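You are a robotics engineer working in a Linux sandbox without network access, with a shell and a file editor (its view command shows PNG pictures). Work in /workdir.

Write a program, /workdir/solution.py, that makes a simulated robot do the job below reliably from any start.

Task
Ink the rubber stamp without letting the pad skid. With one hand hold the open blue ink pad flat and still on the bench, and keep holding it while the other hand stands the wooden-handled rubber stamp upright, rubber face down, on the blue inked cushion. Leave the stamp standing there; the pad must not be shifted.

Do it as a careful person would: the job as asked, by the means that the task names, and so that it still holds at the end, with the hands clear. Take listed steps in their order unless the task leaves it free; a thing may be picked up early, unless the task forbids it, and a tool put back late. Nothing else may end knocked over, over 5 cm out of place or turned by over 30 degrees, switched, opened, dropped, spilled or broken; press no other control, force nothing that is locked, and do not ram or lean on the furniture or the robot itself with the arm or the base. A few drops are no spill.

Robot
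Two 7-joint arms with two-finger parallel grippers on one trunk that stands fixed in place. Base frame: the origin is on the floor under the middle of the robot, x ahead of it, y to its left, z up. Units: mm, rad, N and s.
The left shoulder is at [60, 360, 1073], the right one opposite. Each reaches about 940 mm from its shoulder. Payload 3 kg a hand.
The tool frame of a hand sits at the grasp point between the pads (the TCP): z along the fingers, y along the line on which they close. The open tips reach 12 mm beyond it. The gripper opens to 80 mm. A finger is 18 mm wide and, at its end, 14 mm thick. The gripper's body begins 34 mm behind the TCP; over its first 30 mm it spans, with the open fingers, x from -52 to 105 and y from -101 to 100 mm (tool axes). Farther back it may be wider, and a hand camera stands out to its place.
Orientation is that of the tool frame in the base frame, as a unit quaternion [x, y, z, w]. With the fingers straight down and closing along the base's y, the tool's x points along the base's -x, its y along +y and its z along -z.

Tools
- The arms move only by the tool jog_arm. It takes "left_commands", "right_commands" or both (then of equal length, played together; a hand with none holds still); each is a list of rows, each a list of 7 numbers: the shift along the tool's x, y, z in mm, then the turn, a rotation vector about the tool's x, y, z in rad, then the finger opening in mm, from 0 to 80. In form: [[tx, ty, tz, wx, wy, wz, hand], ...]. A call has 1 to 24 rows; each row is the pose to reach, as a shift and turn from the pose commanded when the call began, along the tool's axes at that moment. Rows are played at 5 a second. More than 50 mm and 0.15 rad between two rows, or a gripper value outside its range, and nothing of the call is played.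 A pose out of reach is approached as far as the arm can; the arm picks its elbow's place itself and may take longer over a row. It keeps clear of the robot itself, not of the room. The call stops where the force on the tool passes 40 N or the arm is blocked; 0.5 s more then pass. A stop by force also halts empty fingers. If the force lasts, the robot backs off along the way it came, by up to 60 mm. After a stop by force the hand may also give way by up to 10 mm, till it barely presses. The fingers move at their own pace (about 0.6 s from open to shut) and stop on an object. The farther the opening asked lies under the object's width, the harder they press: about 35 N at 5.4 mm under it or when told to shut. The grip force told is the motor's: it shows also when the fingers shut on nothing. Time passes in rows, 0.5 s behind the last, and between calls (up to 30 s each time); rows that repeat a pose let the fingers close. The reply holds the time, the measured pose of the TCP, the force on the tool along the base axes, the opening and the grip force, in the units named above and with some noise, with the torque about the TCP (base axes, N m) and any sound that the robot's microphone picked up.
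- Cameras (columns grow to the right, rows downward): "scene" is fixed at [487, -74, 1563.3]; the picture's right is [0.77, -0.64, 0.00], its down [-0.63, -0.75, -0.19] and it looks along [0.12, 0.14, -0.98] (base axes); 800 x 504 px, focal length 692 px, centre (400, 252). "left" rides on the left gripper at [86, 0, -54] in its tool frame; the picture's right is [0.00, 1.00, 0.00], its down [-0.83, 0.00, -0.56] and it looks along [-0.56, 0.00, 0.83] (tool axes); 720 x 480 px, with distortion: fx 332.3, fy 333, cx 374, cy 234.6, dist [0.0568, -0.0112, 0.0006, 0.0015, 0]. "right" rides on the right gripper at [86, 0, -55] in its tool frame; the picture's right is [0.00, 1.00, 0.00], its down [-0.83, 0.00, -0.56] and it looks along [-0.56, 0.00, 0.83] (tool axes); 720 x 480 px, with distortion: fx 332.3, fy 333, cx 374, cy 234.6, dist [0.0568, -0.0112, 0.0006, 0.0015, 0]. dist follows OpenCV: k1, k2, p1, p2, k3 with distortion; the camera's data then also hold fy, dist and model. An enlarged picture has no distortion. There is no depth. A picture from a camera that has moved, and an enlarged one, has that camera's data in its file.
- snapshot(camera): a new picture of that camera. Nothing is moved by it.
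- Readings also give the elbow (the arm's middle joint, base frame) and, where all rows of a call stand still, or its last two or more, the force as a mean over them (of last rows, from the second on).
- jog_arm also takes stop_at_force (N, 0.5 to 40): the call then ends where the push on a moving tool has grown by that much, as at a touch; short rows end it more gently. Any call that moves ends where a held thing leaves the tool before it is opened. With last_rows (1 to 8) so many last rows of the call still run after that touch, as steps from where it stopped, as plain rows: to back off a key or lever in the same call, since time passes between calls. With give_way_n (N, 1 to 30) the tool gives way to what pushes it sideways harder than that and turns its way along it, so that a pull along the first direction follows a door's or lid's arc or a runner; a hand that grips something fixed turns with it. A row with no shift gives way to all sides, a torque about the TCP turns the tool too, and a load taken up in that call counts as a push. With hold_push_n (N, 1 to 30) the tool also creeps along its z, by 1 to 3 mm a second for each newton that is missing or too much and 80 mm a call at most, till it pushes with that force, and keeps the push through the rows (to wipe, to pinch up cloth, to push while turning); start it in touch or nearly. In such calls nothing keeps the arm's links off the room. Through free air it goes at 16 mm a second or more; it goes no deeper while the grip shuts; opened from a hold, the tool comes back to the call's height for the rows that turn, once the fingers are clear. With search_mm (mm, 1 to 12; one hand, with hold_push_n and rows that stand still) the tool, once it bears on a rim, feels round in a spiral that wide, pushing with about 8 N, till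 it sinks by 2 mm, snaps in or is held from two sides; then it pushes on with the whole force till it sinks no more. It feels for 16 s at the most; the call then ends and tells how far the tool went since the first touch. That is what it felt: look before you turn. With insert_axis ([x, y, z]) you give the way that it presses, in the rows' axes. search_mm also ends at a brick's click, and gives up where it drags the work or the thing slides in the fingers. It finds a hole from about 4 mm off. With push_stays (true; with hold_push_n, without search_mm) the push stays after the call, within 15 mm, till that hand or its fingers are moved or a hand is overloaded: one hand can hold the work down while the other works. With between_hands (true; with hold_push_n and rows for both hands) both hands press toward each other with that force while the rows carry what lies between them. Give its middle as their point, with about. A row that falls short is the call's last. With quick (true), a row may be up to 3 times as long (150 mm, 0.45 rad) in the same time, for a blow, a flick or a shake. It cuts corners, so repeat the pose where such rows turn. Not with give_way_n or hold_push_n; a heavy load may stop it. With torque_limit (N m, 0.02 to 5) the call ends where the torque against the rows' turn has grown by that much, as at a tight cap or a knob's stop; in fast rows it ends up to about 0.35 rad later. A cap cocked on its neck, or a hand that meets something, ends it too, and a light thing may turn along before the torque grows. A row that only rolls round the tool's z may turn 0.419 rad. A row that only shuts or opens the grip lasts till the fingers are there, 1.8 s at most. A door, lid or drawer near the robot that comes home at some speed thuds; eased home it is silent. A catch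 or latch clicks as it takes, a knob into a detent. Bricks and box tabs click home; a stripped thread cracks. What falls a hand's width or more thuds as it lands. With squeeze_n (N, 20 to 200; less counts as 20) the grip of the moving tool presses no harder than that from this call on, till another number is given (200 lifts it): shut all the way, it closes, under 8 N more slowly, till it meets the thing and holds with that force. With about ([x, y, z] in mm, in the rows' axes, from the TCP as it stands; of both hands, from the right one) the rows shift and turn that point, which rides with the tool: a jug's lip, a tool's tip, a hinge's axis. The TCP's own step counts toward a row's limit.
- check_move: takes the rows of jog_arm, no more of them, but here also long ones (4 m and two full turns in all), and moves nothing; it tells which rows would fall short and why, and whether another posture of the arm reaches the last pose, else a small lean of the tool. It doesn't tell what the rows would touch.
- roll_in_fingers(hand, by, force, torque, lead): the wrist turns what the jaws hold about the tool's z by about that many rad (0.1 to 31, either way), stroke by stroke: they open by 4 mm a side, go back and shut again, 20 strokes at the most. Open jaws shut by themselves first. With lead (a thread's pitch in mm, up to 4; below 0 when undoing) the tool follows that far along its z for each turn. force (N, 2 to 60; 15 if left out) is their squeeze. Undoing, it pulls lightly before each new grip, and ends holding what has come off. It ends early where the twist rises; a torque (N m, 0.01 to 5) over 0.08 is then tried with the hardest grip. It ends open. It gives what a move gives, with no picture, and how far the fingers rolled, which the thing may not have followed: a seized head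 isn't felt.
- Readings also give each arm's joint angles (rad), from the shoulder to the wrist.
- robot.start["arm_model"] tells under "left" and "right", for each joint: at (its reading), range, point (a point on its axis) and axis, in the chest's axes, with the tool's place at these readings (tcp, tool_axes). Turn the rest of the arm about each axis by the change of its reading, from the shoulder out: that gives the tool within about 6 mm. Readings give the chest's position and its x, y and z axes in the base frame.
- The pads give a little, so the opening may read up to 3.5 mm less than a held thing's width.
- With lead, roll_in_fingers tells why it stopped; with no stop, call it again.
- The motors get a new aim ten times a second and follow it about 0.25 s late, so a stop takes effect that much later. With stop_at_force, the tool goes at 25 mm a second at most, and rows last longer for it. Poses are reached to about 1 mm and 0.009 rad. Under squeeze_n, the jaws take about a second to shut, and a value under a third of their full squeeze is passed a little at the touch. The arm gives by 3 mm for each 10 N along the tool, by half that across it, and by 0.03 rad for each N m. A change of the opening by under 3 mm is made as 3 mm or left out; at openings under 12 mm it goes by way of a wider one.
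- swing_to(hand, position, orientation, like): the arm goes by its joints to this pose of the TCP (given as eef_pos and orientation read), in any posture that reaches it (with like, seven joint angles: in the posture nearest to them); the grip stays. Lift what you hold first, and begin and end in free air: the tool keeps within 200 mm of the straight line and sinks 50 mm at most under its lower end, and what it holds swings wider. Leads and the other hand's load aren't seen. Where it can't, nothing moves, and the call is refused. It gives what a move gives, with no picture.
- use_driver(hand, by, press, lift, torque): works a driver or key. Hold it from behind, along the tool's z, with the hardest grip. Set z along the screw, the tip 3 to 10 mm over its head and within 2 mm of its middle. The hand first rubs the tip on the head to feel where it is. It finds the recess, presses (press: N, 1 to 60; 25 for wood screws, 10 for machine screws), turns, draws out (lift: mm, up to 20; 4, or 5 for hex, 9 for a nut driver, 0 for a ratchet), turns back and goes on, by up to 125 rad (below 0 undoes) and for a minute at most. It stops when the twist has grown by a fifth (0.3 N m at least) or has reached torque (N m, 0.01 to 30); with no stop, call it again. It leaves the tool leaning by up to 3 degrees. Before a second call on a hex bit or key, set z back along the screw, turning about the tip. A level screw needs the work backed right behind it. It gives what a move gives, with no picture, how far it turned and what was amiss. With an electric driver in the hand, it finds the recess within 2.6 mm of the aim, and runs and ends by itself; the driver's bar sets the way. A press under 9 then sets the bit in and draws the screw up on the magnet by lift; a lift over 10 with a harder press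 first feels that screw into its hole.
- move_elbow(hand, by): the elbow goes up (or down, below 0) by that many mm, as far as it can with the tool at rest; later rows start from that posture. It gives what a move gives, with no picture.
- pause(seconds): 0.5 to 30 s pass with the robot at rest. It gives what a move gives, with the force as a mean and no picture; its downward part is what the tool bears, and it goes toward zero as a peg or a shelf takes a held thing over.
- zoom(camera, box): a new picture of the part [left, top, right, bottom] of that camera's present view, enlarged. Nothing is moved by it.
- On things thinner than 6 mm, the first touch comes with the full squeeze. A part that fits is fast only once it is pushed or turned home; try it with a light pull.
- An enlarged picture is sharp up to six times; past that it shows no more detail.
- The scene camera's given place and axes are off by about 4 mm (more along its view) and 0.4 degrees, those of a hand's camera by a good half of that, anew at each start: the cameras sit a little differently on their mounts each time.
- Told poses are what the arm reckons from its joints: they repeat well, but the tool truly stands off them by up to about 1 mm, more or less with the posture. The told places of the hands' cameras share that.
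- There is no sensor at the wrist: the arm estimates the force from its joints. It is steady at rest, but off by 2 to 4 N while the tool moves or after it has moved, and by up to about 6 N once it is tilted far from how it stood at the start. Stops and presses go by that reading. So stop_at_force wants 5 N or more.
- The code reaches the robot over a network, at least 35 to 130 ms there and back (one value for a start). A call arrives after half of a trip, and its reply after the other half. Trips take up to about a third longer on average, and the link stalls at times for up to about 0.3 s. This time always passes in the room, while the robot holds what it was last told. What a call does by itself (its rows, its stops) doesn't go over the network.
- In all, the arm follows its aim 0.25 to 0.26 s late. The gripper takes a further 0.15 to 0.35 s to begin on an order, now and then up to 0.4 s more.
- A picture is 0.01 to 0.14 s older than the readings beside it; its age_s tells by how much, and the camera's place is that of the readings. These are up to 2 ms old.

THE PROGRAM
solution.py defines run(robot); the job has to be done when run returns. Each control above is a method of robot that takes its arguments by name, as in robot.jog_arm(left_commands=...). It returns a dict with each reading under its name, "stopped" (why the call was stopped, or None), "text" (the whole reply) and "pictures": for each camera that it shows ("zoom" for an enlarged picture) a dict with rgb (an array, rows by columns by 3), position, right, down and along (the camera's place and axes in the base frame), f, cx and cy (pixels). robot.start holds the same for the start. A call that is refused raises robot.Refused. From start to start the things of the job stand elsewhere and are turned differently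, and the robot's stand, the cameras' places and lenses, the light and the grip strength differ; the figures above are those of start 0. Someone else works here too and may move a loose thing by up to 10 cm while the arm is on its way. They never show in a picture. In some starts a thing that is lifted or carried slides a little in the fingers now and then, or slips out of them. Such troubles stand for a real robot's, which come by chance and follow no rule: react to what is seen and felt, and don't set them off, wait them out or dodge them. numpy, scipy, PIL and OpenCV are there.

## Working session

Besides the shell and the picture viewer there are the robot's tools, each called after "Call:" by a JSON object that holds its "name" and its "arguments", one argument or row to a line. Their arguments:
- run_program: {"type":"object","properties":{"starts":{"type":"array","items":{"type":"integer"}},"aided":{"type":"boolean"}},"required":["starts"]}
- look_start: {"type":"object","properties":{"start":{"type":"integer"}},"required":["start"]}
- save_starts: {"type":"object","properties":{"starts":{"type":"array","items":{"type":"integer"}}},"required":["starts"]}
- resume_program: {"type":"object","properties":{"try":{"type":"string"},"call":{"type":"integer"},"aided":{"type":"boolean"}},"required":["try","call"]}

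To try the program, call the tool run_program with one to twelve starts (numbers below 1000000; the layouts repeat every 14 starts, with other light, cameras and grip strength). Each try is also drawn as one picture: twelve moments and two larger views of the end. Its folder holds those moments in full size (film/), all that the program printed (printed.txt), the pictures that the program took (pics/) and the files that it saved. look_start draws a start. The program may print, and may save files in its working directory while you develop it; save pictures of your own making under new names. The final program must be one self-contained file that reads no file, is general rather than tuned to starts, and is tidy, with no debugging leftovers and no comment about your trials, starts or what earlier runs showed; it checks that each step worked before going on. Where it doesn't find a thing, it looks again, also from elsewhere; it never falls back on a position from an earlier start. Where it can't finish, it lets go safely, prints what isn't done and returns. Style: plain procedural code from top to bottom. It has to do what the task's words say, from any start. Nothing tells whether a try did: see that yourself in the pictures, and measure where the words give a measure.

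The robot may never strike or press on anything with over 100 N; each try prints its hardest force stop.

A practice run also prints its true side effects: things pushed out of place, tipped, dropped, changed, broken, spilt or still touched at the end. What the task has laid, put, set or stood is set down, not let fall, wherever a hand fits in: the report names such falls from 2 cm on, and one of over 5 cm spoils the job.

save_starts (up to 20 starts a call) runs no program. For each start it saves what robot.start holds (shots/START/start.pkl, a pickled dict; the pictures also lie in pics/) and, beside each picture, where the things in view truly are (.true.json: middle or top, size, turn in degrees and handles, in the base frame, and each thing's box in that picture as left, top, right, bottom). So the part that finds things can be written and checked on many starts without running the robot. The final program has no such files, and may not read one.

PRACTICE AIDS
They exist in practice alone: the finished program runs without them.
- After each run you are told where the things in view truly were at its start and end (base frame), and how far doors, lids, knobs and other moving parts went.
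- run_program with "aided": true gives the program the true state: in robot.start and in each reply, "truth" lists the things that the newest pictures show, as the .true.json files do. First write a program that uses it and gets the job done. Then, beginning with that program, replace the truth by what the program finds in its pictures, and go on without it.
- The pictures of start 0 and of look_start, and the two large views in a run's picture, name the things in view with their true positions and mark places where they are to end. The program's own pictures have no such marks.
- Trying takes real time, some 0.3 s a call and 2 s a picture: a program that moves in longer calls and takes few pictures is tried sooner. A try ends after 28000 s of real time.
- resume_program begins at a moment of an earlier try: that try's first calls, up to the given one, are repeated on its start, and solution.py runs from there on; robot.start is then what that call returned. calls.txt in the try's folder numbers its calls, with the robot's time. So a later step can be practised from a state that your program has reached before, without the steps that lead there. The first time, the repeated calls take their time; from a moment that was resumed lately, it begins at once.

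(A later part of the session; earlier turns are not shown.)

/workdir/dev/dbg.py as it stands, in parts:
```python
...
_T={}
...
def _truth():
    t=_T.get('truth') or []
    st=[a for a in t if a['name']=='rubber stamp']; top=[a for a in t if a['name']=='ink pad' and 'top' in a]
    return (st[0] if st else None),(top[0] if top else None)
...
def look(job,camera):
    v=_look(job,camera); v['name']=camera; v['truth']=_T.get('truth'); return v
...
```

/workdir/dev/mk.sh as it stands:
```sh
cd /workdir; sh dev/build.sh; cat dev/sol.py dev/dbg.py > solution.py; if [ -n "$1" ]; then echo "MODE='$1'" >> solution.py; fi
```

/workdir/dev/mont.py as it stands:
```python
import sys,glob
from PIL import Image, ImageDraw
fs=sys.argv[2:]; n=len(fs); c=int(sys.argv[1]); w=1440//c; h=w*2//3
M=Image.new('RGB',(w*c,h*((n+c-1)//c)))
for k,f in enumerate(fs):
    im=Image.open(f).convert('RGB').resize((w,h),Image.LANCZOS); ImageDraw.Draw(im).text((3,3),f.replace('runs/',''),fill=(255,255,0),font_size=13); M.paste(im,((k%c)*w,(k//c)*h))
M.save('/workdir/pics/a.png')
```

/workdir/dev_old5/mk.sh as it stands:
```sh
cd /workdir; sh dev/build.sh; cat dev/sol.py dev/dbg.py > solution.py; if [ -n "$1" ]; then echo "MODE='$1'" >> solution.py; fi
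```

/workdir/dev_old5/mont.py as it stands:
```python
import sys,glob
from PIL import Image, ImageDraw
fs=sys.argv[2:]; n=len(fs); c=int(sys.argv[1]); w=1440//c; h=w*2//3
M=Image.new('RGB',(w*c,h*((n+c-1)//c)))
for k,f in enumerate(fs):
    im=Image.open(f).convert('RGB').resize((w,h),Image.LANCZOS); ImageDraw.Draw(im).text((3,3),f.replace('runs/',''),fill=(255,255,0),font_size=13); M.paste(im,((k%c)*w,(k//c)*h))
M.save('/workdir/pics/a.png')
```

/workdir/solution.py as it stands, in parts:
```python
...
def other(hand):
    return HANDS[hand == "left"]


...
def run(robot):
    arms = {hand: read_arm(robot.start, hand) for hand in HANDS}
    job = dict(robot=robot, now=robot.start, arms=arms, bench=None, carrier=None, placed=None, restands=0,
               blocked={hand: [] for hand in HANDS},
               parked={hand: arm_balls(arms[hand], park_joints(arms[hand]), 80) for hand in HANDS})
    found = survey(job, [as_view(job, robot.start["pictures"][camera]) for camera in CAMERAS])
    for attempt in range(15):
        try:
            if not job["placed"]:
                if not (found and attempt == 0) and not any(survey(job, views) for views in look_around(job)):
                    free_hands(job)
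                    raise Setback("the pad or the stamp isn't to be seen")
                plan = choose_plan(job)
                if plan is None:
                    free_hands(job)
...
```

```bash
cd /workdir && cat dev/dbg.py dev/res.py; python dev/mont.py 3 runs/026_start112/pics/{006_right,008_right,017_scene,025_left,028_left,041_left,044_left,057_left,059_left}.png; cp pics/a.png pics/b.png;  python dev/mont.py 3 runs/026_start115/pics/{008_left,016_right,018_right,019_left,022_right,023_left,030_left,031_left,035_left,036_left,071_left,073_left}.png
```

```text
# ---- development wrappers
_T={}
import builtins as _b
def print(*a):
    with open('log.txt','a') as f: _b.print(*a,file=f)
    s=str(a[0])
    if not s.startswith(('[','    fit','STATE','PLAN')): _b.print(*a)
np.set_printoptions(suppress=True)
def _truth():
    t=_T.get('truth') or []
    st=[a for a in t if a['name']=='rubber stamp']; top=[a for a in t if a['name']=='ink pad' and 'top' in a]
    return (st[0] if st else None),(top[0] if top else None)
class _Proxy:
    def __init__(s,r): s.r=r; s.start=r.start; s.Refused=r.Refused; s.n=0; _T['truth']=r.start.get('truth')
    def __getattr__(s,name):
        f=getattr(s.r,name)
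        def g(**kw):
            r=f(**kw); s.n+=1
            if r.get('truth') and r.get('pictures'): _T['truth']=r['truth']
            if name=='check_move': print(f'[{s.n}] check:',r['text'][:300])
            elif name in('jog_arm','pause','swing_to','move_elbow'):
                hs=[h for h in HANDS if h+'_commands' in kw or kw.get('hand')==h] or HANDS
                o={k:v for k,v in kw.items() if 'commands' not in k and k not in('insert_axis','position','orientation','like')}
                for h in hs: print(f"[{s.n}] {r['time']:.1f} {h[0]} n{len(kw.get(h+'_commands',[]))} {r[h+'_eef_pos']} F{r[h+'_wrist_force']} w{r[h+'_gripper_width']} g{r[h+'_grip_force']} q{np.round(r[h+'_joint angles'],1).tolist()}".replace(', ',' '),o or '',(r['stopped'] or '')[:75], ('| other F%s press %s'%(r[other(h)+'_wrist_force'],r.get(other(h)+'_still pressing with')) if r.get(other(h)+'_still pressing with') else ''), {k:v for k,v in r.items() if 'sound' in k or 'heard' in k} or '')
            return r
        return g
_look=look
def look(job,camera):
    v=_look(job,camera); v['name']=camera; v['truth']=_T.get('truth'); return v
_fit=fit_shape
def fit_shape(view,shape,pose,free,*a,**k):
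    p,c=_fit(view,shape,pose,free,*a,**k); colour=shape['colour']
    if k.get('size',0)>=150:
        if view.get('truth'): _T['truth']=view['truth']
        st,top=_truth(); e=''
        if colour=='wood':
            if st: e='err %s yaw %.0f true tilt %s'%((to_base(p,[0,0,39])-st['centre']).round(1),(np.degrees(yaw_of(p[1]))-st['yaw']+90)%180-90,st['tilt'])
        else:
            e='sight %.2f '%cushion_in_sight(view,pose)
            if top: e+='err %s yaw %.1f'%((p[0]+14*UP-top['top']).round(1),(np.degrees(yaw_of(p[1]))-top['yaw']+90)%180-90)
        _T['n']=_T.get('n',0)+1
        print('    fit%02d'%_T['n'],view.get('name',''),colour,p[0].round(1),'yaw %.0f tilt %.1f c %.2f'%(np.degrees(yaw_of(p[1])),np.degrees(tilt_of(p[1])),c),'moved',(p[0]-pose[0]).round(1),e)
        im=view['rgb'].copy()
        for part in shape['parts']: cv2.polylines(im,[cv2.convexHull(np.int32(project(view,to_base(p,part))*16))],True,(255,0,255),1,cv2.LINE_AA,4)
        cv2.imwrite('fit%02d.jpg'%_T['n'],im[...,::-1])
    return p,c
_choose=choose_plan
def choose_plan(job):
    P=_choose(job); A=lambda h,R:np.degrees(tool_angles(h,R)).round()
    print('STATE pad',job['pad'][0].round(),round(np.degrees(yaw_of(job['pad'][1]))),'stamp',job['stamp'][0].round(),'tilt',round(np.degrees(tilt_of(job['stamp'][1]))),'carrier',job['carrier'])
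    if P is None: print('PLAN none'); return P
    if 'hold' not in P:
        S=P['stamper']; print('PLAN restand',S,'cost %.0f'%P['cost'],'pick',A(S,job['stamp'][1]@P['grasp'][1]),'set',A(S,P['goal'][1]@P['grasp'][1]),'at',P['goal'][0].round()); return P
    S,H=P['stamper'],P['holder']
    print('PLAN',S,'cost %.0f'%P['cost'],'pick',A(S,job['stamp'][1]@P['grasp'][1]),'set',A(S,job['pad'][1]@P['goal'][1]@P['grasp'][1]),'hold',A(H,job['pad'][1]@P['hold'][1]),P['hold'][0].round(),'goal',P['goal'][0],'aside',P['aside'].round(),'bench %.1f'%job['bench'])
    return P
_run=run
def run(robot): _run(_Proxy(robot))
MODE=None
_ink=ink_stamp
def ink_stamp(job,plan):
    if MODE in('drop','lay') and not _T.get('dropped'):
        _T['dropped']=1; h=plan['stamper']
        rng=np.random.default_rng(int(abs(job['pad'][0][0]*1000))%10000)
        pick_up_stamp(job,h,plan['grasp'])
        down = compose(compose(job["pad"], plan["goal"]), plan["grasp"]); wait=shifted(down,plan['aside']+16*UP)
        for _ in range(200):
            P,R=between(h,tool_pose(job,h),wait,[rng.uniform(.2,1)]); st=compose((P[0],R[0]),inverse(job['grasp']))
            R0=R[0]
            if MODE=='lay': R0=turn('z',rng.uniform(-1.2,1.2))@R0; st=compose((P[0],R0),inverse(job['grasp']))
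            a=rng.choice([0,np.pi])+rng.uniform(-.3,.3); ax=st[1]@[np.cos(a),np.sin(a),0]
            R2=Rotation.from_rotvec(ax*(0.6 if MODE=='drop' else 0.95)).as_matrix()@R0
            P2=P[0]-(25*UP if MODE=='lay' else 0)
            if judge(job,h,P2[None],R2[None],80)[0][0]<60 and abs(R2[2,1])<0.6: break
        move(job,h,[(P[0],R0),(P[0],R2),(P2,R2)],0,step=24)
        job['carrier']=None; set_fingers(job,h,80)
        raise Setback('test drop')
    return _ink(job,plan)
_low=lower_to_touch
def lower_to_touch(job,hand,level,**k):
    if MODE=='over' and hand==job['carrier'] and not _T.get('dropped'):
        _T['dropped']=1; job['carrier']=None; set_fingers(job,hand,RELEASE_OPENING); raise Setback('test drop')
    return _low(job,hand,level,**k)

_wr=within_reach
def within_reach(job,P):
    A=lambda h,R:np.degrees(tool_angles(h,R)).round(); S=P['stamper']
    pick=compose(job['stamp'],P['grasp'])
    print('PLAN?',S,'cost %.0f'%P['cost'],'hold' in P,'pick',pick[0].round(),A(S,pick[1]),solve_arm(job['arms'][S],pick[0][None],pick[1][None])[0][0].round(1),'goal',P['goal'][0].round(),A(S,P['goal'][1]@P['grasp'][1]))
    return _wr(job,P)
_run2=run
def run(robot):
    import pickle
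    s=dict(START); s.update({k:v for k,v in robot.start.items() if k not in('pictures',)})
    s['pictures']={c:robot.snapshot(camera=c)['pictures'][c] for c in CAMERAS}
    p=_Proxy(robot); p.start=s; _run(p)
```

View /workdir/pics/b.png

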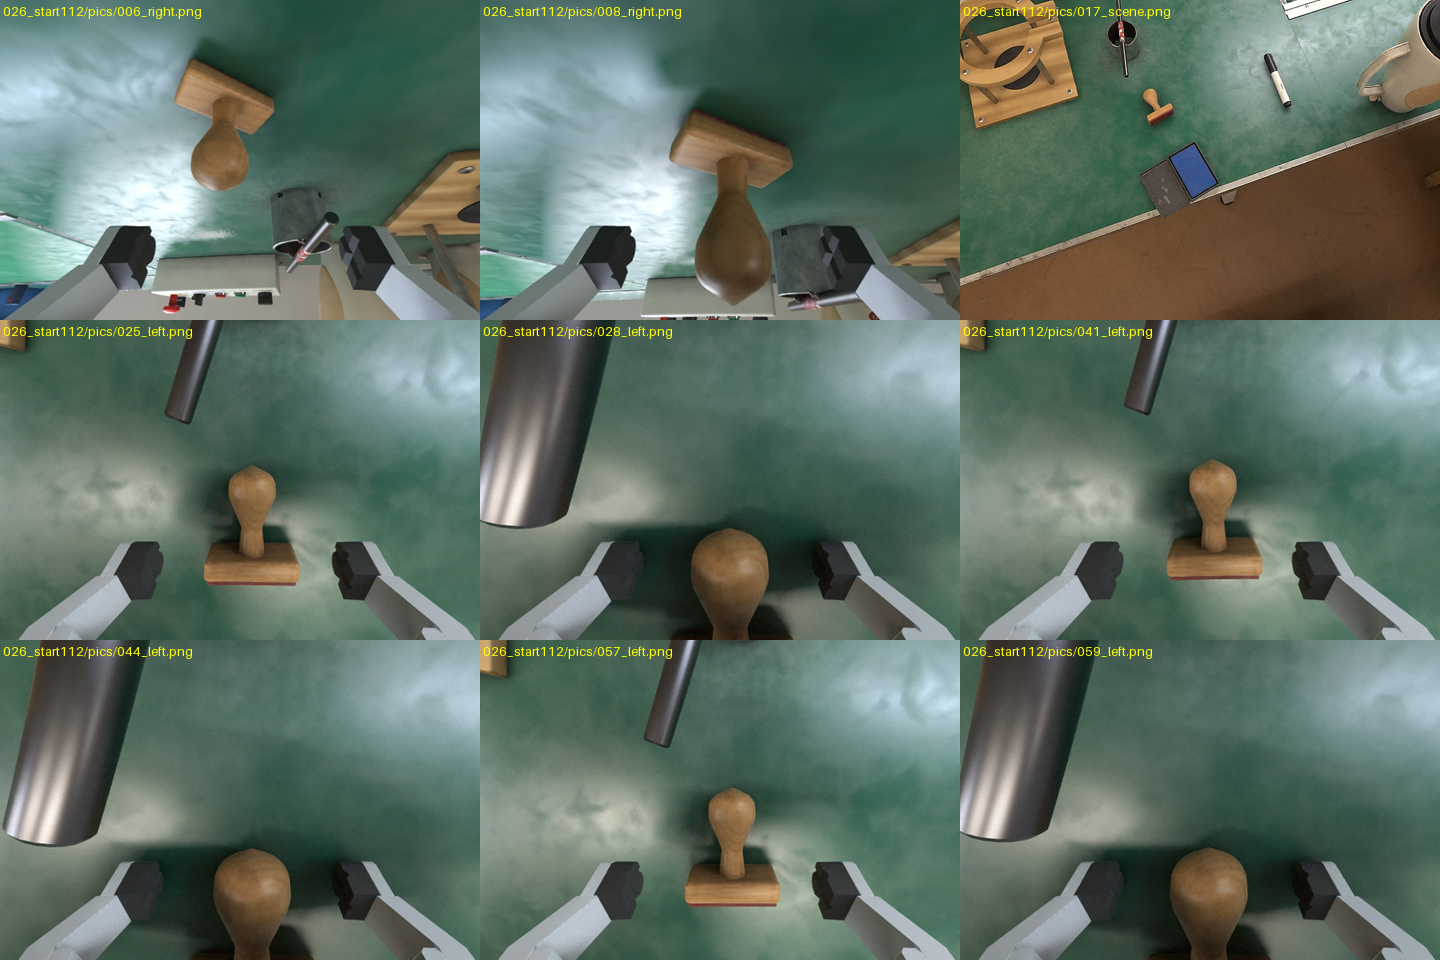

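View /workdir/pics/a.png

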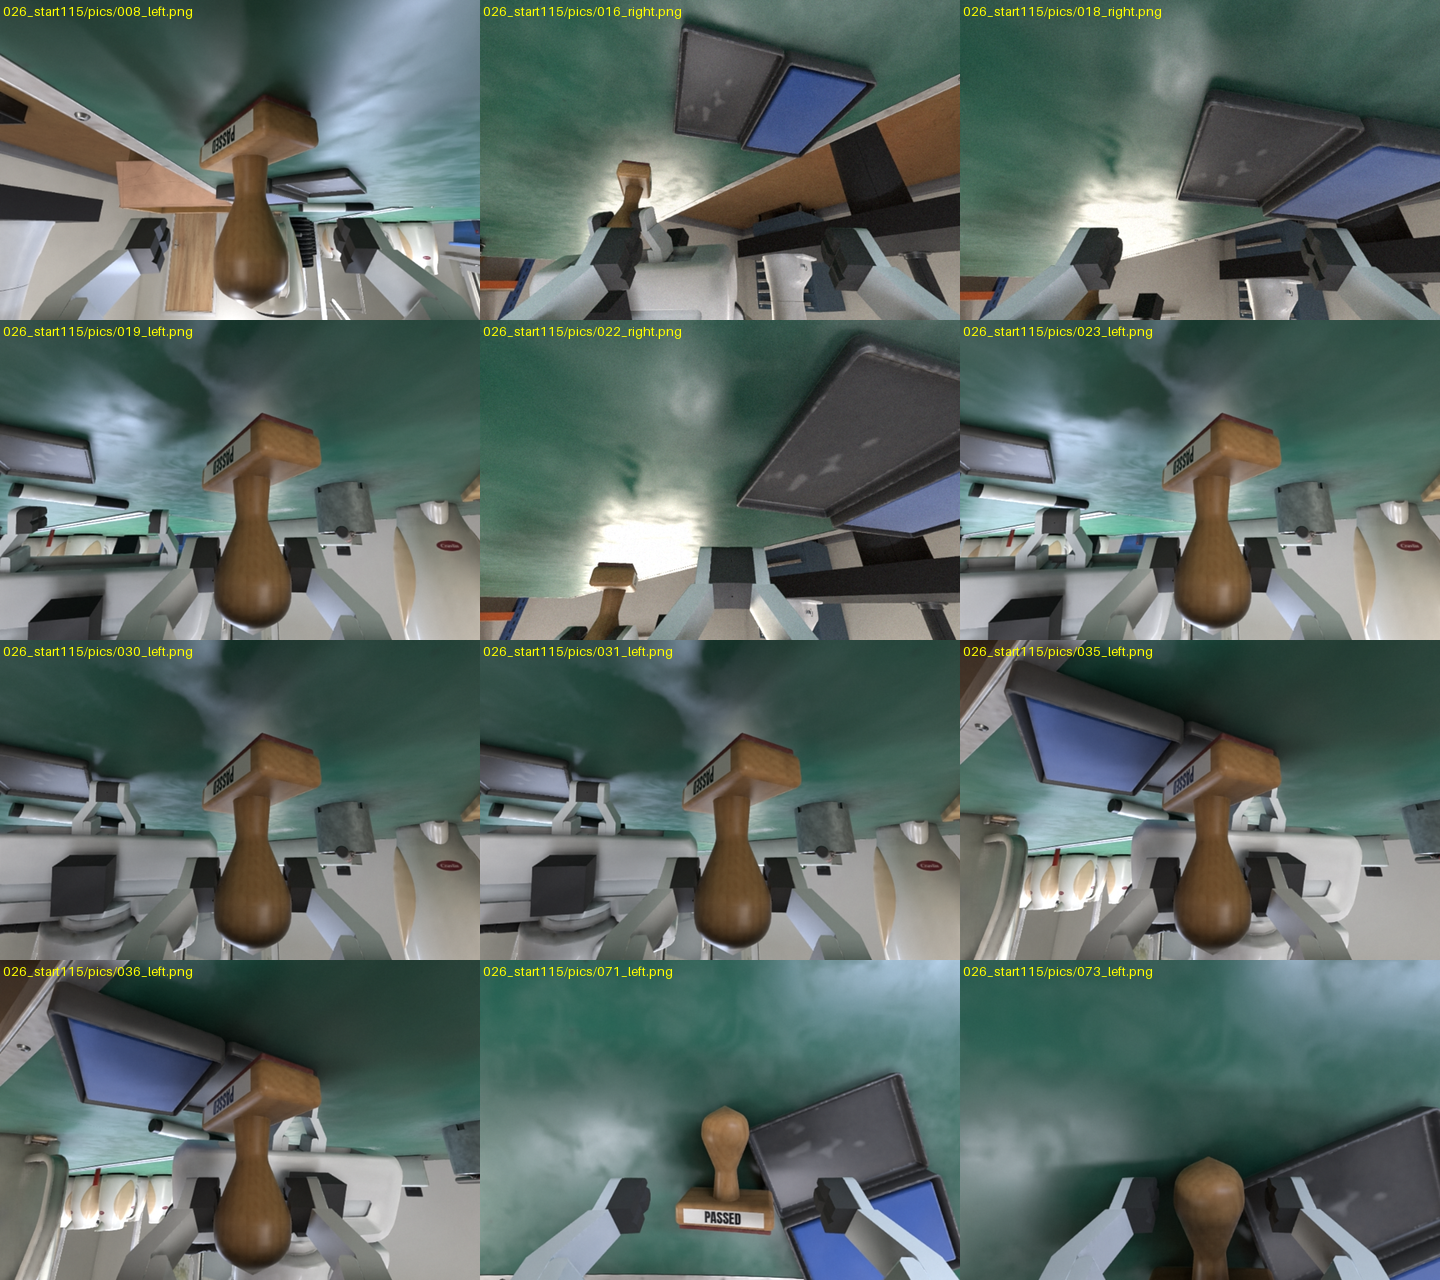

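```bash
cd /workdir && cp -r dev dev_old6 && cat >> dev/dbg.py <<'F'

_cp=check_pad
_rv=read_view
def read_view(picture,balls):
    v=_rv(picture,balls); v['raw']=(picture,balls); return v
def check_pad(job,hand,*a,**k):
    import pickle,sys
    if _T.get('dump',DUMP):
        out=[]
        for cam in (hand,other(hand),'scene'):
            v=look(job,cam); p,b=v['raw']; p=dict(p); p['rgb']=cv2.imencode('.png',p['rgb'],[cv2.IMWRITE_PNG_COMPRESSION,1])[1]; out.append((cam,p,b))
        _T['k']=_T.get('k',0)+1
        pickle.dump(dict(views=out,pad=job['pad'],truth=_truth(),caller=sys._getframe(1).f_code.co_name),open('chk%02d.pkl'%_T['k'],'wb'))
    return _cp(job,hand,*a,**k)
DUMP=True
F
sh dev/mk.sh; sed -i 's/for attempt in range(15)/for attempt in range(3)/' solution.py; grep -n "range(3)" solution.py
```

```text
1008:    for attempt in range(3):
```

Call:
{"name": "run_program", "arguments": {
  "starts": [112,115,113,114,116,117,118,119,120,121,122,123],
  "aided": true
}}

```text
start 112: the program ran to its end; ended at 74 s after 51 calls; force stops 0; side effects: none; picture: runs/027_start112/film.png
truly, at the start (base frame, mm): ink pad middle [605.0, 35.0, 728.0], turned 11.0 degrees; rubber stamp middle [762.0, 11.0, 759.0], turned 49.0 degrees; ink pad top [612.0, -1.0, 734.0], turned 11.0 degrees; based vacuum jug middle [633.0, -498.0, 841.0], turned 78.0 degrees; marker pen middle [750.0, -260.0, 729.0], turned 0.0 degrees; jug lid middle [629.0, -519.0, 729.0], turned to 0.0 degrees (shut 0.0, open 70.0); baseless vacuum jug middle [942.0, 592.0, 841.0], turned 30.0 degrees
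truly, at the end (base frame, mm): ink pad middle [606.0, 35.0, 728.0], turned 11.0 degrees; rubber stamp middle [613.0, 1.0, 773.0], turned -169.0 degrees; ink pad top [613.0, 0.0, 734.0], turned 11.0 degrees; jug base middle [628.0, -522.0, 960.0], turned 78.0 degrees; based vacuum jug middle [633.0, -498.0, 841.0], turned 78.0 degrees; jug lid middle [629.0, -519.0, 729.0], turned to 0.0 degrees (shut 0.0, open 70.0); socket wrench middle [638.0, -688.0, 756.0], turned -136.0 degrees
truly, parts that move: jug lid turns from 0 (shut) to 70 (open) degrees: 0 at the start, 0 to 0 on the way, 0 at the end
Done: the stamp stands on the cushion.

start 115: the program ran to its end; ended at 82 s after 53 calls; force stops 0; side effects: none; picture: runs/027_start115/film.png
truly, at the start (base frame, mm): ink pad middle [709.0, -118.0, 728.0], turned -64.0 degrees; rubber stamp middle [678.0, 46.0, 759.0], turned -131.0 degrees; ink pad top [676.0, -134.0, 734.0], turned -64.0 degrees; marker pen middle [800.0, -310.0, 729.0], turned 0.0 degrees; jug base middle [678.0, -572.0, 960.0], turned 78.0 degrees; based vacuum jug middle [683.0, -548.0, 841.0], turned 78.0 degrees; jug lid middle [679.0, -569.0, 729.0], turned to 0.0 degrees (shut 0.0, open 70.0)
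truly, at the end (base frame, mm): ink pad middle [710.0, -118.0, 728.0], turned -64.0 degrees; rubber stamp middle [671.0, -125.0, 773.0], turned -63.0 degrees; ink pad top [678.0, -134.0, 734.0], turned -64.0 degrees; jug base middle [678.0, -572.0, 960.0], turned 78.0 degrees; based vacuum jug middle [683.0, -548.0, 841.0], turned 78.0 degrees; jug lid middle [679.0, -569.0, 729.0], turned to 0.0 degrees (shut 0.0, open 70.0)
truly, parts that move: jug lid turns from 0 (shut) to 70 (open) degrees: 0 at the start, 0 to 0 on the way, 0 at the end
Done: the stamp stands on the cushion.

start 113: the program ran to its end; ended at 69 s after 51 calls; force stops 0; side effects: none; picture: runs/027_start113/film.png
truly, at the start (base frame, mm): ink pad middle [715.0, 26.0, 728.0], turned 88.0 degrees; rubber stamp middle [726.0, 158.0, 759.0], turned 64.0 degrees; ink pad top [751.0, 25.0, 734.0], turned 88.0 degrees; marker pen middle [850.0, -260.0, 729.0], turned 0.0 degrees; based vacuum jug middle [733.0, -498.0, 841.0], turned 78.0 degrees; jug lid middle [729.0, -519.0, 729.0], turned to 0.0 degrees (shut 0.0, open 70.0)
truly, at the end (base frame, mm): ink pad middle [715.0, 26.0, 728.0], turned 88.0 degrees; rubber stamp middle [752.0, 35.0, 773.0], turned 87.0 degrees; ink pad top [751.0, 25.0, 734.0], turned 88.0 degrees; jug base middle [728.0, -522.0, 960.0], turned 78.0 degrees; based vacuum jug middle [733.0, -498.0, 841.0], turned 78.0 degrees; jug lid middle [729.0, -519.0, 729.0], turned to 0.0 degrees (shut 0.0, open 70.0)
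truly, parts that move: jug lid turns from 0 (shut) to 70 (open) degrees: 0 at the start, 0 to 0 on the way, 0 at the end
Done: the stamp stands on the cushion.

start 114: the program ran to its end; ended at 72 s after 51 calls; force stops 0; side effects: none; picture: runs/027_start114/film.png
truly, at the start (base frame, mm): ink pad middle [790.0, -49.0, 728.0], turned -89.0 degrees; rubber stamp middle [706.0, 73.0, 759.0], turned -74.0 degrees; ink pad top [754.0, -50.0, 734.0], turned -89.0 degrees; marker pen middle [800.0, -310.0, 729.0], turned 0.0 degrees; based vacuum jug middle [683.0, -548.0, 841.0], turned 78.0 degrees; jug lid middle [679.0, -569.0, 729.0], turned to 0.0 degrees (shut 0.0, open 70.0)
truly, at the end (base frame, mm): ink pad middle [790.0, -49.0, 728.0], turned -90.0 degrees; rubber stamp middle [754.0, -41.0, 773.0], turned -88.0 degrees; ink pad top [754.0, -49.0, 734.0], turned -90.0 degrees; jug base middle [678.0, -572.0, 960.0], turned 78.0 degrees; based vacuum jug middle [683.0, -548.0, 841.0], turned 78.0 degrees; jug lid middle [679.0, -569.0, 729.0], turned to 0.0 degrees (shut 0.0, open 70.0)
truly, parts that move: jug lid turns from 0 (shut) to 70 (open) degrees: 0 at the start, 0 to 0 on the way, 0 at the end
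Done: the stamp stands on the cushion.

start 116: the program ran to its end; ended at 79 s after 51 calls; force stops 0; side effects: none; picture: runs/027_start116/film.png
truly, at the start (base frame, mm): ink pad middle [710.0, -72.0, 728.0], turned -23.0 degrees; rubber stamp middle [647.0, 147.0, 759.0], turned 170.0 degrees; ink pad top [696.0, -105.0, 734.0], turned -23.0 degrees; jug base middle [628.0, -522.0, 960.0], turned 78.0 degrees; based vacuum jug middle [633.0, -498.0, 841.0], turned 78.0 degrees; marker pen middle [750.0, -260.0, 729.0], turned 0.0 degrees; jug lid middle [629.0, -519.0, 729.0], turned to 0.0 degrees (shut 0.0, open 70.0)
truly, at the end (base frame, mm): ink pad middle [711.0, -72.0, 728.0], turned -23.0 degrees; rubber stamp middle [694.0, -105.0, 773.0], turned 158.0 degrees; ink pad top [696.0, -106.0, 734.0], turned -23.0 degrees; jug base middle [628.0, -522.0, 960.0], turned 78.0 degrees; based vacuum jug middle [633.0, -498.0, 841.0], turned 78.0 degrees; jug lid middle [629.0, -519.0, 729.0], turned to 0.0 degrees (shut 0.0, open 70.0); socket wrench middle [638.0, -688.0, 756.0], turned -136.0 degrees
truly, parts that move: jug lid turns from 0 (shut) to 70 (open) degrees: 0 at the start, 0 to 0 on the way, 0 at the end
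Done: the stamp stands on the cushion.

start 117: the program ran to its end; ended at 65 s after 53 calls; force stops 0; side effects: none; picture: runs/027_start117/film.png
truly, at the start (base frame, mm): ink pad middle [770.0, -71.0, 728.0], turned 113.0 degrees; rubber stamp middle [760.0, 218.0, 759.0], turned 158.0 degrees; ink pad top [803.0, -57.0, 734.0], turned 113.0 degrees; marker pen middle [800.0, -310.0, 729.0], turned 0.0 degrees; based vacuum jug middle [683.0, -548.0, 841.0], turned 78.0 degrees; jug lid middle [679.0, -569.0, 729.0], turned to 0.0 degrees (shut 0.0, open 70.0)
truly, at the end (base frame, mm): ink pad middle [771.0, -71.0, 728.0], turned 113.0 degrees; rubber stamp middle [801.0, -50.0, 773.0], turned 115.0 degrees; ink pad top [804.0, -57.0, 734.0], turned 113.0 degrees; jug base middle [678.0, -572.0, 960.0], turned 78.0 degrees; based vacuum jug middle [683.0, -548.0, 841.0], turned 78.0 degrees; jug lid middle [679.0, -569.0, 729.0], turned to 0.0 degrees (shut 0.0, open 70.0)
truly, parts that move: jug lid turns from 0 (shut) to 70 (open) degrees: 0 at the start, 0 to 0 on the way, 0 at the end
Done: the stamp stands on the cushion.

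start 118: the program ran to its end; ended at 91 s after 72 calls; force stops 0; side effects: none; picture: runs/027_start118/film.png
truly, at the start (base frame, mm): ink pad middle [680.0, -55.0, 728.0], turned 85.0 degrees; rubber stamp middle [832.0, 172.0, 759.0], turned 108.0 degrees; ink pad top [716.0, -58.0, 734.0], turned 85.0 degrees; based vacuum jug middle [683.0, -448.0, 841.0], turned 78.0 degrees; marker pen middle [800.0, -210.0, 729.0], turned 0.0 degrees; jug lid middle [679.0, -469.0, 729.0], turned to 0.0 degrees (shut 0.0, open 70.0)
truly, at the end (base frame, mm): ink pad middle [723.0, 22.0, 728.0], turned 90.0 degrees; rubber stamp middle [760.0, 33.0, 773.0], turned 89.0 degrees; ink pad top [759.0, 22.0, 734.0], turned 90.0 degrees; jug base middle [678.0, -472.0, 960.0], turned 78.0 degrees; based vacuum jug middle [683.0, -448.0, 841.0], turned 78.0 degrees; jug lid middle [679.0, -469.0, 729.0], turned to 0.0 degrees (shut 0.0, open 70.0); socket wrench middle [688.0, -638.0, 756.0], turned -136.0 degrees
truly, parts that move: jug lid turns from 0 (shut) to 70 (open) degrees: 0 at the start, 0 to 0 on the way, 0 at the end
Setback: the pad isn't where it was
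Done: the stamp stands on the cushion.

start 119: the program ran to its end; ended at 98 s after 52 calls; force stops 0; side effects: stamp tipped; picture: runs/027_start119/film.png
truly, at the start (base frame, mm): ink pad middle [735.0, 54.0, 728.0], turned -137.0 degrees; rubber stamp middle [665.0, 294.0, 759.0], turned -148.0 degrees; ink pad top [710.0, 80.0, 734.0], turned -137.0 degrees; marker pen middle [800.0, -260.0, 729.0], turned 0.0 degrees
truly, at the end (base frame, mm): ink pad middle [731.0, 152.0, 728.0], turned -143.0 degrees; rubber stamp middle [768.0, -29.0, 736.0], turned -152.0 degrees; ink pad top [709.0, 181.0, 734.0], turned -143.0 degrees; jug base middle [678.0, -522.0, 960.0], turned 78.0 degrees; based vacuum jug middle [683.0, -498.0, 841.0], turned 78.0 degrees; jug lid middle [679.0, -519.0, 729.0], turned to 0.0 degrees (shut 0.0, open 70.0)
truly, parts that move: jug lid turns from 0 (shut) to 70 (open) degrees: 0 at the start, 0 to 0 on the way, 0 at the end
Setback: the pad isn't where it was
Setback: the pad or the stamp isn't to be seen
Setback: the stamp isn't between the fingers
Not done: the stamp has not been stood on the cushion of the held pad.

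start 120: the program ran to its end; ended at 99 s after 73 calls; force stops 0; side effects: none; picture: runs/027_start120/film.png
truly, at the start (base frame, mm): ink pad middle [837.0, -14.0, 728.0], turned 21.0 degrees; rubber stamp middle [748.0, 164.0, 759.0], turned 130.0 degrees; ink pad top [850.0, -48.0, 734.0], turned 21.0 degrees; jug base middle [728.0, -522.0, 960.0], turned 78.0 degrees
truly, at the end (base frame, mm): ink pad middle [818.0, 55.0, 728.0], turned 22.0 degrees; rubber stamp middle [822.0, 17.0, 773.0], turned -172.0 degrees; ink pad top [832.0, 22.0, 734.0], turned 22.0 degrees; jug base middle [728.0, -522.0, 960.0], turned 78.0 degrees; based vacuum jug middle [733.0, -498.0, 841.0], turned 78.0 degrees; jug lid middle [729.0, -519.0, 729.0], turned to 0.0 degrees (shut 0.0, open 70.0)
truly, parts that move: jug lid turns from 0 (shut) to 70 (open) degrees: 0 at the start, 0 to 0 on the way, 0 at the end
Setback: the pad isn't where it was
Done: the stamp stands on the cushion.

start 121: the program ran to its end; ended at 78 s after 54 calls; force stops 0; side effects: none; picture: runs/027_start121/film.png
truly, at the start (base frame, mm): ink pad middle [729.0, -18.0, 728.0], turned 107.0 degrees; rubber stamp middle [681.0, 209.0, 759.0], turned 120.0 degrees; ink pad top [764.0, -7.0, 734.0], turned 107.0 degrees; marker pen middle [800.0, -260.0, 729.0], turned 0.0 degrees; based vacuum jug middle [683.0, -498.0, 841.0], turned 78.0 degrees
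truly, at the end (base frame, mm): ink pad middle [731.0, -18.0, 728.0], turned 108.0 degrees; rubber stamp middle [763.0, 2.0, 773.0], turned 109.0 degrees; ink pad top [765.0, -7.0, 734.0], turned 108.0 degrees; jug base middle [678.0, -522.0, 960.0], turned 78.0 degrees; based vacuum jug middle [683.0, -498.0, 841.0], turned 78.0 degrees; jug lid middle [679.0, -519.0, 729.0], turned to 0.0 degrees (shut 0.0, open 70.0)
truly, parts that move: jug lid turns from 0 (shut) to 70 (open) degrees: 0 at the start, 0 to 0 on the way, 0 at the end
Done: the stamp stands on the cushion.

start 122: the program ran to its end; ended at 116 s after 66 calls; force stops 0; side effects: none; picture: runs/027_start122/film.png
truly, at the start (base frame, mm): ink pad middle [731.0, 178.0, 728.0], turned -93.0 degrees; rubber stamp middle [596.0, 242.0, 759.0], turned -70.0 degrees; ink pad top [695.0, 180.0, 734.0], turned -93.0 degrees; marker pen middle [750.0, -210.0, 729.0], turned 0.0 degrees; baseless vacuum jug middle [942.0, 642.0, 841.0], turned 30.0 degrees
truly, at the end (base frame, mm): ink pad middle [730.0, 178.0, 728.0], turned -93.0 degrees; rubber stamp middle [698.0, 181.0, 773.0], turned -92.0 degrees; ink pad top [694.0, 179.0, 734.0], turned -93.0 degrees; jug base middle [628.0, -472.0, 960.0], turned 78.0 degrees; based vacuum jug middle [633.0, -448.0, 841.0], turned 78.0 degrees; jug lid middle [629.0, -469.0, 729.0], turned to 0.0 degrees (shut 0.0, open 70.0); socket wrench middle [638.0, -638.0, 756.0], turned -136.0 degrees
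truly, parts that move: jug lid turns from 0 (shut) to 70 (open) degrees: 0 at the start, 0 to 0 on the way, 0 at the end
Setback: the stamp isn't where it was
Done: the stamp stands on the cushion.

start 123: the program ran to its end; ended at 118 s after 72 calls; force stops 0; side effects: none; picture: runs/027_start123/film.png
truly, at the start (base frame, mm): ink pad middle [646.0, -117.0, 728.0], turned 104.0 degrees; rubber stamp middle [739.0, 348.0, 759.0], turned -138.0 degrees; ink pad top [681.0, -108.0, 734.0], turned 104.0 degrees; marker pen middle [750.0, -260.0, 729.0], turned 0.0 degrees; based vacuum jug middle [633.0, -498.0, 841.0], turned 78.0 degrees; jug lid middle [629.0, -519.0, 729.0], turned to 0.0 degrees (shut 0.0, open 70.0)
truly, at the end (base frame, mm): ink pad middle [647.0, -117.0, 728.0], turned 104.0 degrees; rubber stamp middle [685.0, -111.0, 773.0], turned 103.0 degrees; ink pad top [682.0, -108.0, 734.0], turned 104.0 degrees; jug base middle [628.0, -522.0, 960.0], turned 78.0 degrees; based vacuum jug middle [633.0, -498.0, 841.0], turned 78.0 degrees; jug lid middle [629.0, -519.0, 729.0], turned to 0.0 degrees (shut 0.0, open 70.0); socket wrench middle [638.0, -688.0, 756.0], turned -136.0 degrees
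truly, parts that move: jug lid turns from 0 (shut) to 70 (open) degrees: 0 at the start, 0 to 0 on the way, 0 at the end
Setback: the stamp isn't between the fingers
Done: the stamp stands on the cushion.
```

```bash
cd /workdir && cut -c1-220 runs/027_start119/log.txt; ls runs/027_start119/pics | grep png | tr '\n' ' '; ls runs/026_start112/film; awk '{d=$2-p; p=$2; printf "%s:%s:%.1f ", $1, substr($4,1,3), d}' runs/026_start112/calls.txt
```

```text
    fit01  blue [704.5  77.2 722.4] yaw 43 tilt 0.0 c 0.95 moved [0.5 0.2 2.1] sight 0.98 err [-5.5 -2.8  2.4] yaw 0.5
[1] check: every row is in reach
STATE pad [704.  77. 722.] -137 stamp [658. 290. 722.] tilt 0 carrier None
PLAN left cost 36 pick [-89.  20.   0.] set [-77.  20.   0.] hold [103.  24.   0.] [35. 90. 18.] goal [ 0.  0. 14.] aside [ 60. 104.   0.] bench 722.4
[2] 14.1 r n12 [429.8 -450.0 1050.4] F[-0.2 0.5 0.0] w80.2 g0.0 q[0.0 -0.5 -0.3 2.6 -0.1 1.0 -0.1]    
[3] 18.2 l n18 [657.2 306.0 843.9] F[0.4 0.3 2.2] w80.2 g0.1 q[-0.1 0.5 0.1 2.0 0.5 0.7 -1.9]    
    fit02 left wood [664.9 289.6 717. ] yaw 32 tilt 0.0 c 0.96 moved [ 6.8 -0.7 -5.5] err [-0.1 -4.4 -3. ] yaw -0 true tilt 0
[5] 21.8 l n7 [665.5 291.2 777.2] F[1.0 -0.6 2.2] w80.2 g0.1 q[-0.1 0.7 0.2 2.0 0.5 0.6 -1.9] {'stop_at_force': 9}   
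    fit03 left wood [665.4 288.1 715.4] yaw 32 tilt 0.0 c 0.88 moved [ 0.5 -1.5 -1.6] err [ 0.4 -5.9 -4.6] yaw 0 true tilt 0
[7] 22.8 l n1 [665.0 288.7 775.8] F[1.4 -0.1 1.1] w80.2 g0.1 q[-0.1 0.7 0.2 2.0 0.5 0.5 -1.9] {'stop_at_force': 9}   
[8] 25.1 l n3 [665.0 288.6 775.8] F[1.6 0.0 1.1] w30.0 g41.3 q[-0.1 0.7 0.2 2.0 0.5 0.5 -1.9]    
[9] 26.4 l n4 [665.4 288.9 808.8] F[1.7 0.6 -1.6] w30.0 g41.3 q[-0.1 0.6 0.2 2.0 0.5 0.6 -1.9]    
[10] 28.4 l n7 [764.2 182.8 808.2] F[-1.7 0.8 0.8] w30.0 g41.5 q[0.1 0.8 0.1 1.6 0.4 0.7 -1.5]    
[11] 32.8 r n19 [740.6 -12.0 858.0] F[-2.0 -2.6 -1.0] w80.2 g0.1 q[0.3 0.9 0.1 1.3 0.4 1.0 -1.7]    
    fit04 right blue [709.7  83.  716.8] yaw -137 tilt 0.0 c 0.96 moved [5.3 5.8 1.4] sight 0.59 err [-0.3  3.  -3.2] yaw 0.2
[16] 34.9 r n3 [746.5 -7.0 778.1] F[0.4 -1.4 0.3] w80.2 g0.0 q[0.3 1.1 0.1 1.2 0.4 0.9 -1.7]    
    fit05 right blue [710.6  82.2 713.3] yaw -137 tilt 0.0 c -0.00 moved [ 0.8 -0.8 -2.1] sight 0.31 err [  1.6 -98.8  -6.7] yaw 5.7
    fit06 left blue [710.8  81.  716.9] yaw -138 tilt 0.0 c -0.00 moved [ 1.1 -2.   1.5] sight 0.37 err [   1.8 -100.    -3.1] yaw 5.2
    fit07 scene blue [709.7  83.  715.4] yaw -137 tilt 0.0 c 0.00 moved [0. 0. 0.] sight 0.98 err [  0.7 -98.   -4.6] yaw 6.2
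[23] 38.1 r n6 [746.2 -7.0 902.4] F[-0.7 -0.7 -0.3] w80.2 g0.0 q[0.3 0.9 0.1 1.2 0.4 1.0 -1.6]    
[24] 43.4 r n19 [430.2 -450.4 1047.5] F[0.3 0.1 -0.3] w80.2 g0.1 q[0.0 -0.5 -0.3 2.6 -0.1 1.0 -0.1]    
Setback: the pad isn't where it was
    fit08 scene blue [688.1 153.9 709.3] yaw 37 tilt 0.0 c 0.44 moved [-1.  -0.3 -6.1] sight 0.33 err [-20.9 -27.1 -10.7] yaw 0.4
    fit09 left blue [710.2 177.2 716.7] yaw 38 tilt 0.0 c 0.93 moved [0.3 0.7 1.3] sight 0.68 err [ 1.2 -3.8 -3.3] yaw 1.2
[28] check: every row is in reach
[29] 48.5 l n16 [719.5 -119.4 807.7] F[0.8 -0.5 0.4] w29.6 g39.3 q[0.6 1.1 0.0 1.1 0.3 0.7 -0.9]    
[30] 49.3 l n1 [719.7 -120.4 809.4] F[1.5 -0.2 0.4] w29.3 g38.9 q[0.6 1.1 0.0 1.1 0.3 0.7 -0.9]    
    fit10 left wood [ 720.2 -121.   749.7] yaw 46 tilt 0.2 c 0.89 moved [-0.1 -0.2  0.7] err [ 2.1 -5.9 -4.3] yaw 1 true tilt 0
[32] 50.3 l n1 [719.2 -119.1 807.8] F[0.3 0.1 -1.2] w29.3 g38.8 q[0.6 1.1 0.0 1.1 0.3 0.7 -1.0]    
    fit11 left wood [ 720.1 -120.1  748.4] yaw 45 tilt 0.7 c 0.90 moved [ 0.4 -0.5  0.3] err [ 2.8 -5.7 -4.6] yaw 1 true tilt 0
[34] 53.7 l n14 [719.4 -119.0 775.0] F[0.1 1.6 1.6] w29.3 g39.5 q[0.6 1.2 0.0 1.1 0.3 0.7 -1.0] {'stop_at_force': 5} stopped in row 12 (left hand): the force on the tool changed by as much as   
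[35] 55.3 l n3 [719.4 -119.1 775.0] F[0.0 1.6 1.7] w56.2 g0.1 q[0.6 1.2 0.0 1.1 0.3 0.7 -1.0]    
[36] 57.0 l n6 [720.3 -119.0 899.8] F[1.3 -0.9 0.5] w56.2 g0.2 q[0.6 0.9 0.0 1.2 0.3 0.8 -0.9]    
[37] 62.1 l n19 [430.4 448.3 1051.8] F[1.3 0.4 -0.1] w80.2 g0.0 q[0.2 -0.5 -0.4 2.6 -0.3 1.1 -0.0]    
[38] 63.9 l n0 [430.9 449.4 1050.5] F[-0.7 0.3 1.4] w80.2 g0.2 q[-0.2 -0.5 -0.0 2.6 -0.0 1.0 -0.2] {'hand': 'left'}   
Setback: the pad or the stamp isn't to be seen
    fit12 scene blue [701.9 177.2 718.3] yaw 37 tilt 0.0 c 0.94 moved [0.7 0.1 2.9] sight 0.98 err [-7.1 -3.8 -1.7] yaw 0.3
    fit13 left blue [710.  181.4 715.8] yaw 37 tilt 0.0 c 0.94 moved [-0.   0.5  0.4] sight 0.60 err [ 1.   0.4 -4.2] yaw 0.4
[42] check: every row is in reach
STATE pad [702. 177. 715.] -143 stamp [ 720. -112.  715.] tilt 0 carrier None
PLAN left cost 63 pick [-74.  20.   0.] set [-83.  20.   0.] hold [67. 24.  0.] [37. 88. 18.] goal [ 0.  0. 14.] aside [104.  60.   0.] bench 715.4
[43] 81.9 l n20 [715.6 -96.9 837.1] F[0.5 -0.6 0.9] w80.2 g0.1 q[0.3 1.0 0.4 1.3 -0.1 0.6 -0.7]    
    fit14 left wood [ 719.1 -118.3  717.5] yaw 45 tilt 0.0 c 0.96 moved [-0.9 -6.5  2.1] err [ 2.1 -4.3 -2.5] yaw -0 true tilt 0
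[45] 85.5 l n7 [718.1 -116.6 778.5] F[1.5 0.5 2.2] w80.2 g0.1 q[0.4 1.2 0.4 1.1 -0.1 0.6 -0.8] {'stop_at_force': 9}   
    fit15 left wood [ 719.3 -119.6  715.4] yaw 45 tilt 0.0 c 0.90 moved [ 0.3 -1.3 -2.2] err [ 2.3 -5.6 -4.6] yaw -0 true tilt 0
[47] 86.6 l n1 [719.1 -119.5 775.6] F[2.0 -0.2 1.6] w80.2 g0.0 q[0.4 1.2 0.4 1.1 -0.1 0.7 -0.8] {'stop_at_force': 9}   
[48] 89.1 l n3 [718.9 -119.1 775.6] F[1.1 0.5 -0.9] w29.6 g42.0 q[0.4 1.2 0.4 1.1 -0.1 0.7 -0.8]    
[49] 90.5 l n4 [719.5 -118.1 808.5] F[0.7 0.0 0.3] w30.4 g42.0 q[0.4 1.1 0.4 1.1 -0.1 0.7 -0.7]    
[50] 92.5 l n16 [761.3 56.1 809.5] F[0.0 0.3 -0.3] w0.0 g29.4 q[0.0 1.0 0.4 1.4 -0.1 0.6 -1.1]  stopped in row 8 (left hand): the held thing left the tool; the commanded p  
Setback: the stamp isn't between the fingers
[51] 94.2 l n6 [761.6 56.9 933.8] F[1.4 -1.1 0.7] w0.0 g29.4 q[-0.0 0.8 0.5 1.4 -0.1 0.8 -1.0]    
[52] 97.8 l n15 [429.3 449.5 1049.5] F[1.2 0.4 0.7] w79.8 g0.0 q[-0.4 -0.5 0.2 2.6 0.1 1.0 -0.3]    
Not done: the stamp has not been stood on the cushion of the held pad.
000_left.png 000_right.png 000_scene.png 006_left.png 008_left.png 016_right.png 017_left.png 018_scene.png 019_right.png 021_right.png 022_left.png 023_scene.png 024_right.png 025_left.png 026_scene.png 030_scene.png 031_left.png 032_right.png 037_left.png 039_left.png 047_scene.png 048_left.png 049_right.png 053_left.png 056_left.png 00_0s.png
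01_32s.png
02_67s.png
03_112s.png
04_153s.png
05_201s.png
06_257s.png
07_324s.png
08_387s.png
09_477s.png
10_563s.png
11_644s.png
1:che:13.4 2:jog:3.0 3:jog:3.2 4:sna:0.1 5:jog:2.9 6:sna:0.2 7:jog:1.0 8:jog:1.6 9:jog:1.5 10:jog:2.8 11:jog:1.8 12:jog:3.9 13:sna:0.1 14:sna:0.2 15:sna:0.2 16:che:19.3 17:jog:6.3 18:jog:2.1 19:sna:0.2 20:jog:3.4 21:sna:0.1 22:jog:2.2 23:jog:5.4 24:jog:1.7 25:sna:0.1 26:sna:0.2 27:sna:0.2 28:che:23.5 29:jog:5.5 30:jog:2.0 31:sna:0.1 32:jog:3.7 33:sna:0.1 34:jog:2.0 35:jog:5.4 36:jog:1.7 37:sna:0.1 38:sna:0.2 39:sna:0.1 40:che:23.7 41:jog:5.5 42:jog:2.2 43:sna:0.1 44:jog:3.4 45:sna:0.1 46:jog:2.0 47:jog:5.5 48:jog:2.3 49:sna:0.2 50:sna:0.2 51:sna:0.1 52:che:21.7 53:jog:6.3 54:jog:2.1 55:sna:0.1 56:jog:3.6 57:sna:0.1 58:jog:2.1 59:jog:5.4 60:jog:1.7 61:sna:0.1 62:sna:0.2 63:sna:0.2 64:che:25.9 65:jog:5.5 66:jog:2.0 67:sna:0.1 68:jog:3.4 69:sna:0.2 70:jog:2.2 71:jog:5.5 72:jog:1.7 73:sna:0.1 74:sna:0.2 75:sna:0.2 76:che:21.2 77:jog:5.4 78:jog:2.1 79:sna:0.1 80:jog:3.6 81:sna:0.1 82:jog:2.1 83:jog:5.5 84:jog:1.8 85:sna:0.1 86:sna:0.2 87:sna:0.2 88:che:23.9 89:jog:5.4 90:jog:2.3 91:sna:0.1 92:jog:4.2 93:sna:0.1 94:jog:2.2 95:jog:5.5 96:jog:1.8 97:sna:0.1 98:sna:0.2 99:sna:0.1 100:che:20.6 101:jog:5.5 102:jog:2.0 103:sna:0.1 104:jog:3.5 105:sna:0.1 106:jog:2.1 107:jog:5.4 108:jog:2.4 109:sna:0.2 110:sna:0.1 111:sna:0.2 112:che:23.9 113:jog:5.4 114:jog:2.2 115:sna:0.1 116:jog:3.9 117:sna:0.1 118:jog:2.2 119:jog:5.5 120:jog:1.8 121:sna:0.2 122:sna:0.2 123:sna:0.1 124:che:21.2 125:jog:6.4 126:jog:2.2 127:sna:0.1 128:jog:4.3 129:sna:0.1 130:jog:2.1 131:jog:5.4 132:jog:1.7 133:sna:0.1 134:sna:0.2 135:sna:0.2 136:che:23.1 137:jog:5.4 138:jog:2.2 139:sna:0.1 140:jog:4.2 141:sna:0.2 142:jog:2.0 143:jog:5.5 144:jog:1.6 145:sna:0.2 146:sna:0.1 147:sna:0.2 148:che:19.6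 149:jog:5.4 150:jog:2.3 151:sna:0.2 152:jog:3.5 153:sna:0.1 154:jog:2.1 155:jog:5.4 156:jog:1.7 157:sna:0.1 158:sna:0.2 159:sna:0.1 160:che:19.4 161:jog:5.5 162:jog:2.1 163:sna:0.1 164:jog:3.6 165:sna:0.1 166:jog:2.2 167:jog:5.5 168:jog:1.6 169:sna:0.2 170:sna:0.1 171:sna:0.2 172:che:19.8 173:jog:5.4 174:jog:2.2 175:sna:0.1 176:jog:3.4 177:sna:0.1 178:jog:2.1 179:jog:5.4 180:jog:1.7 
```

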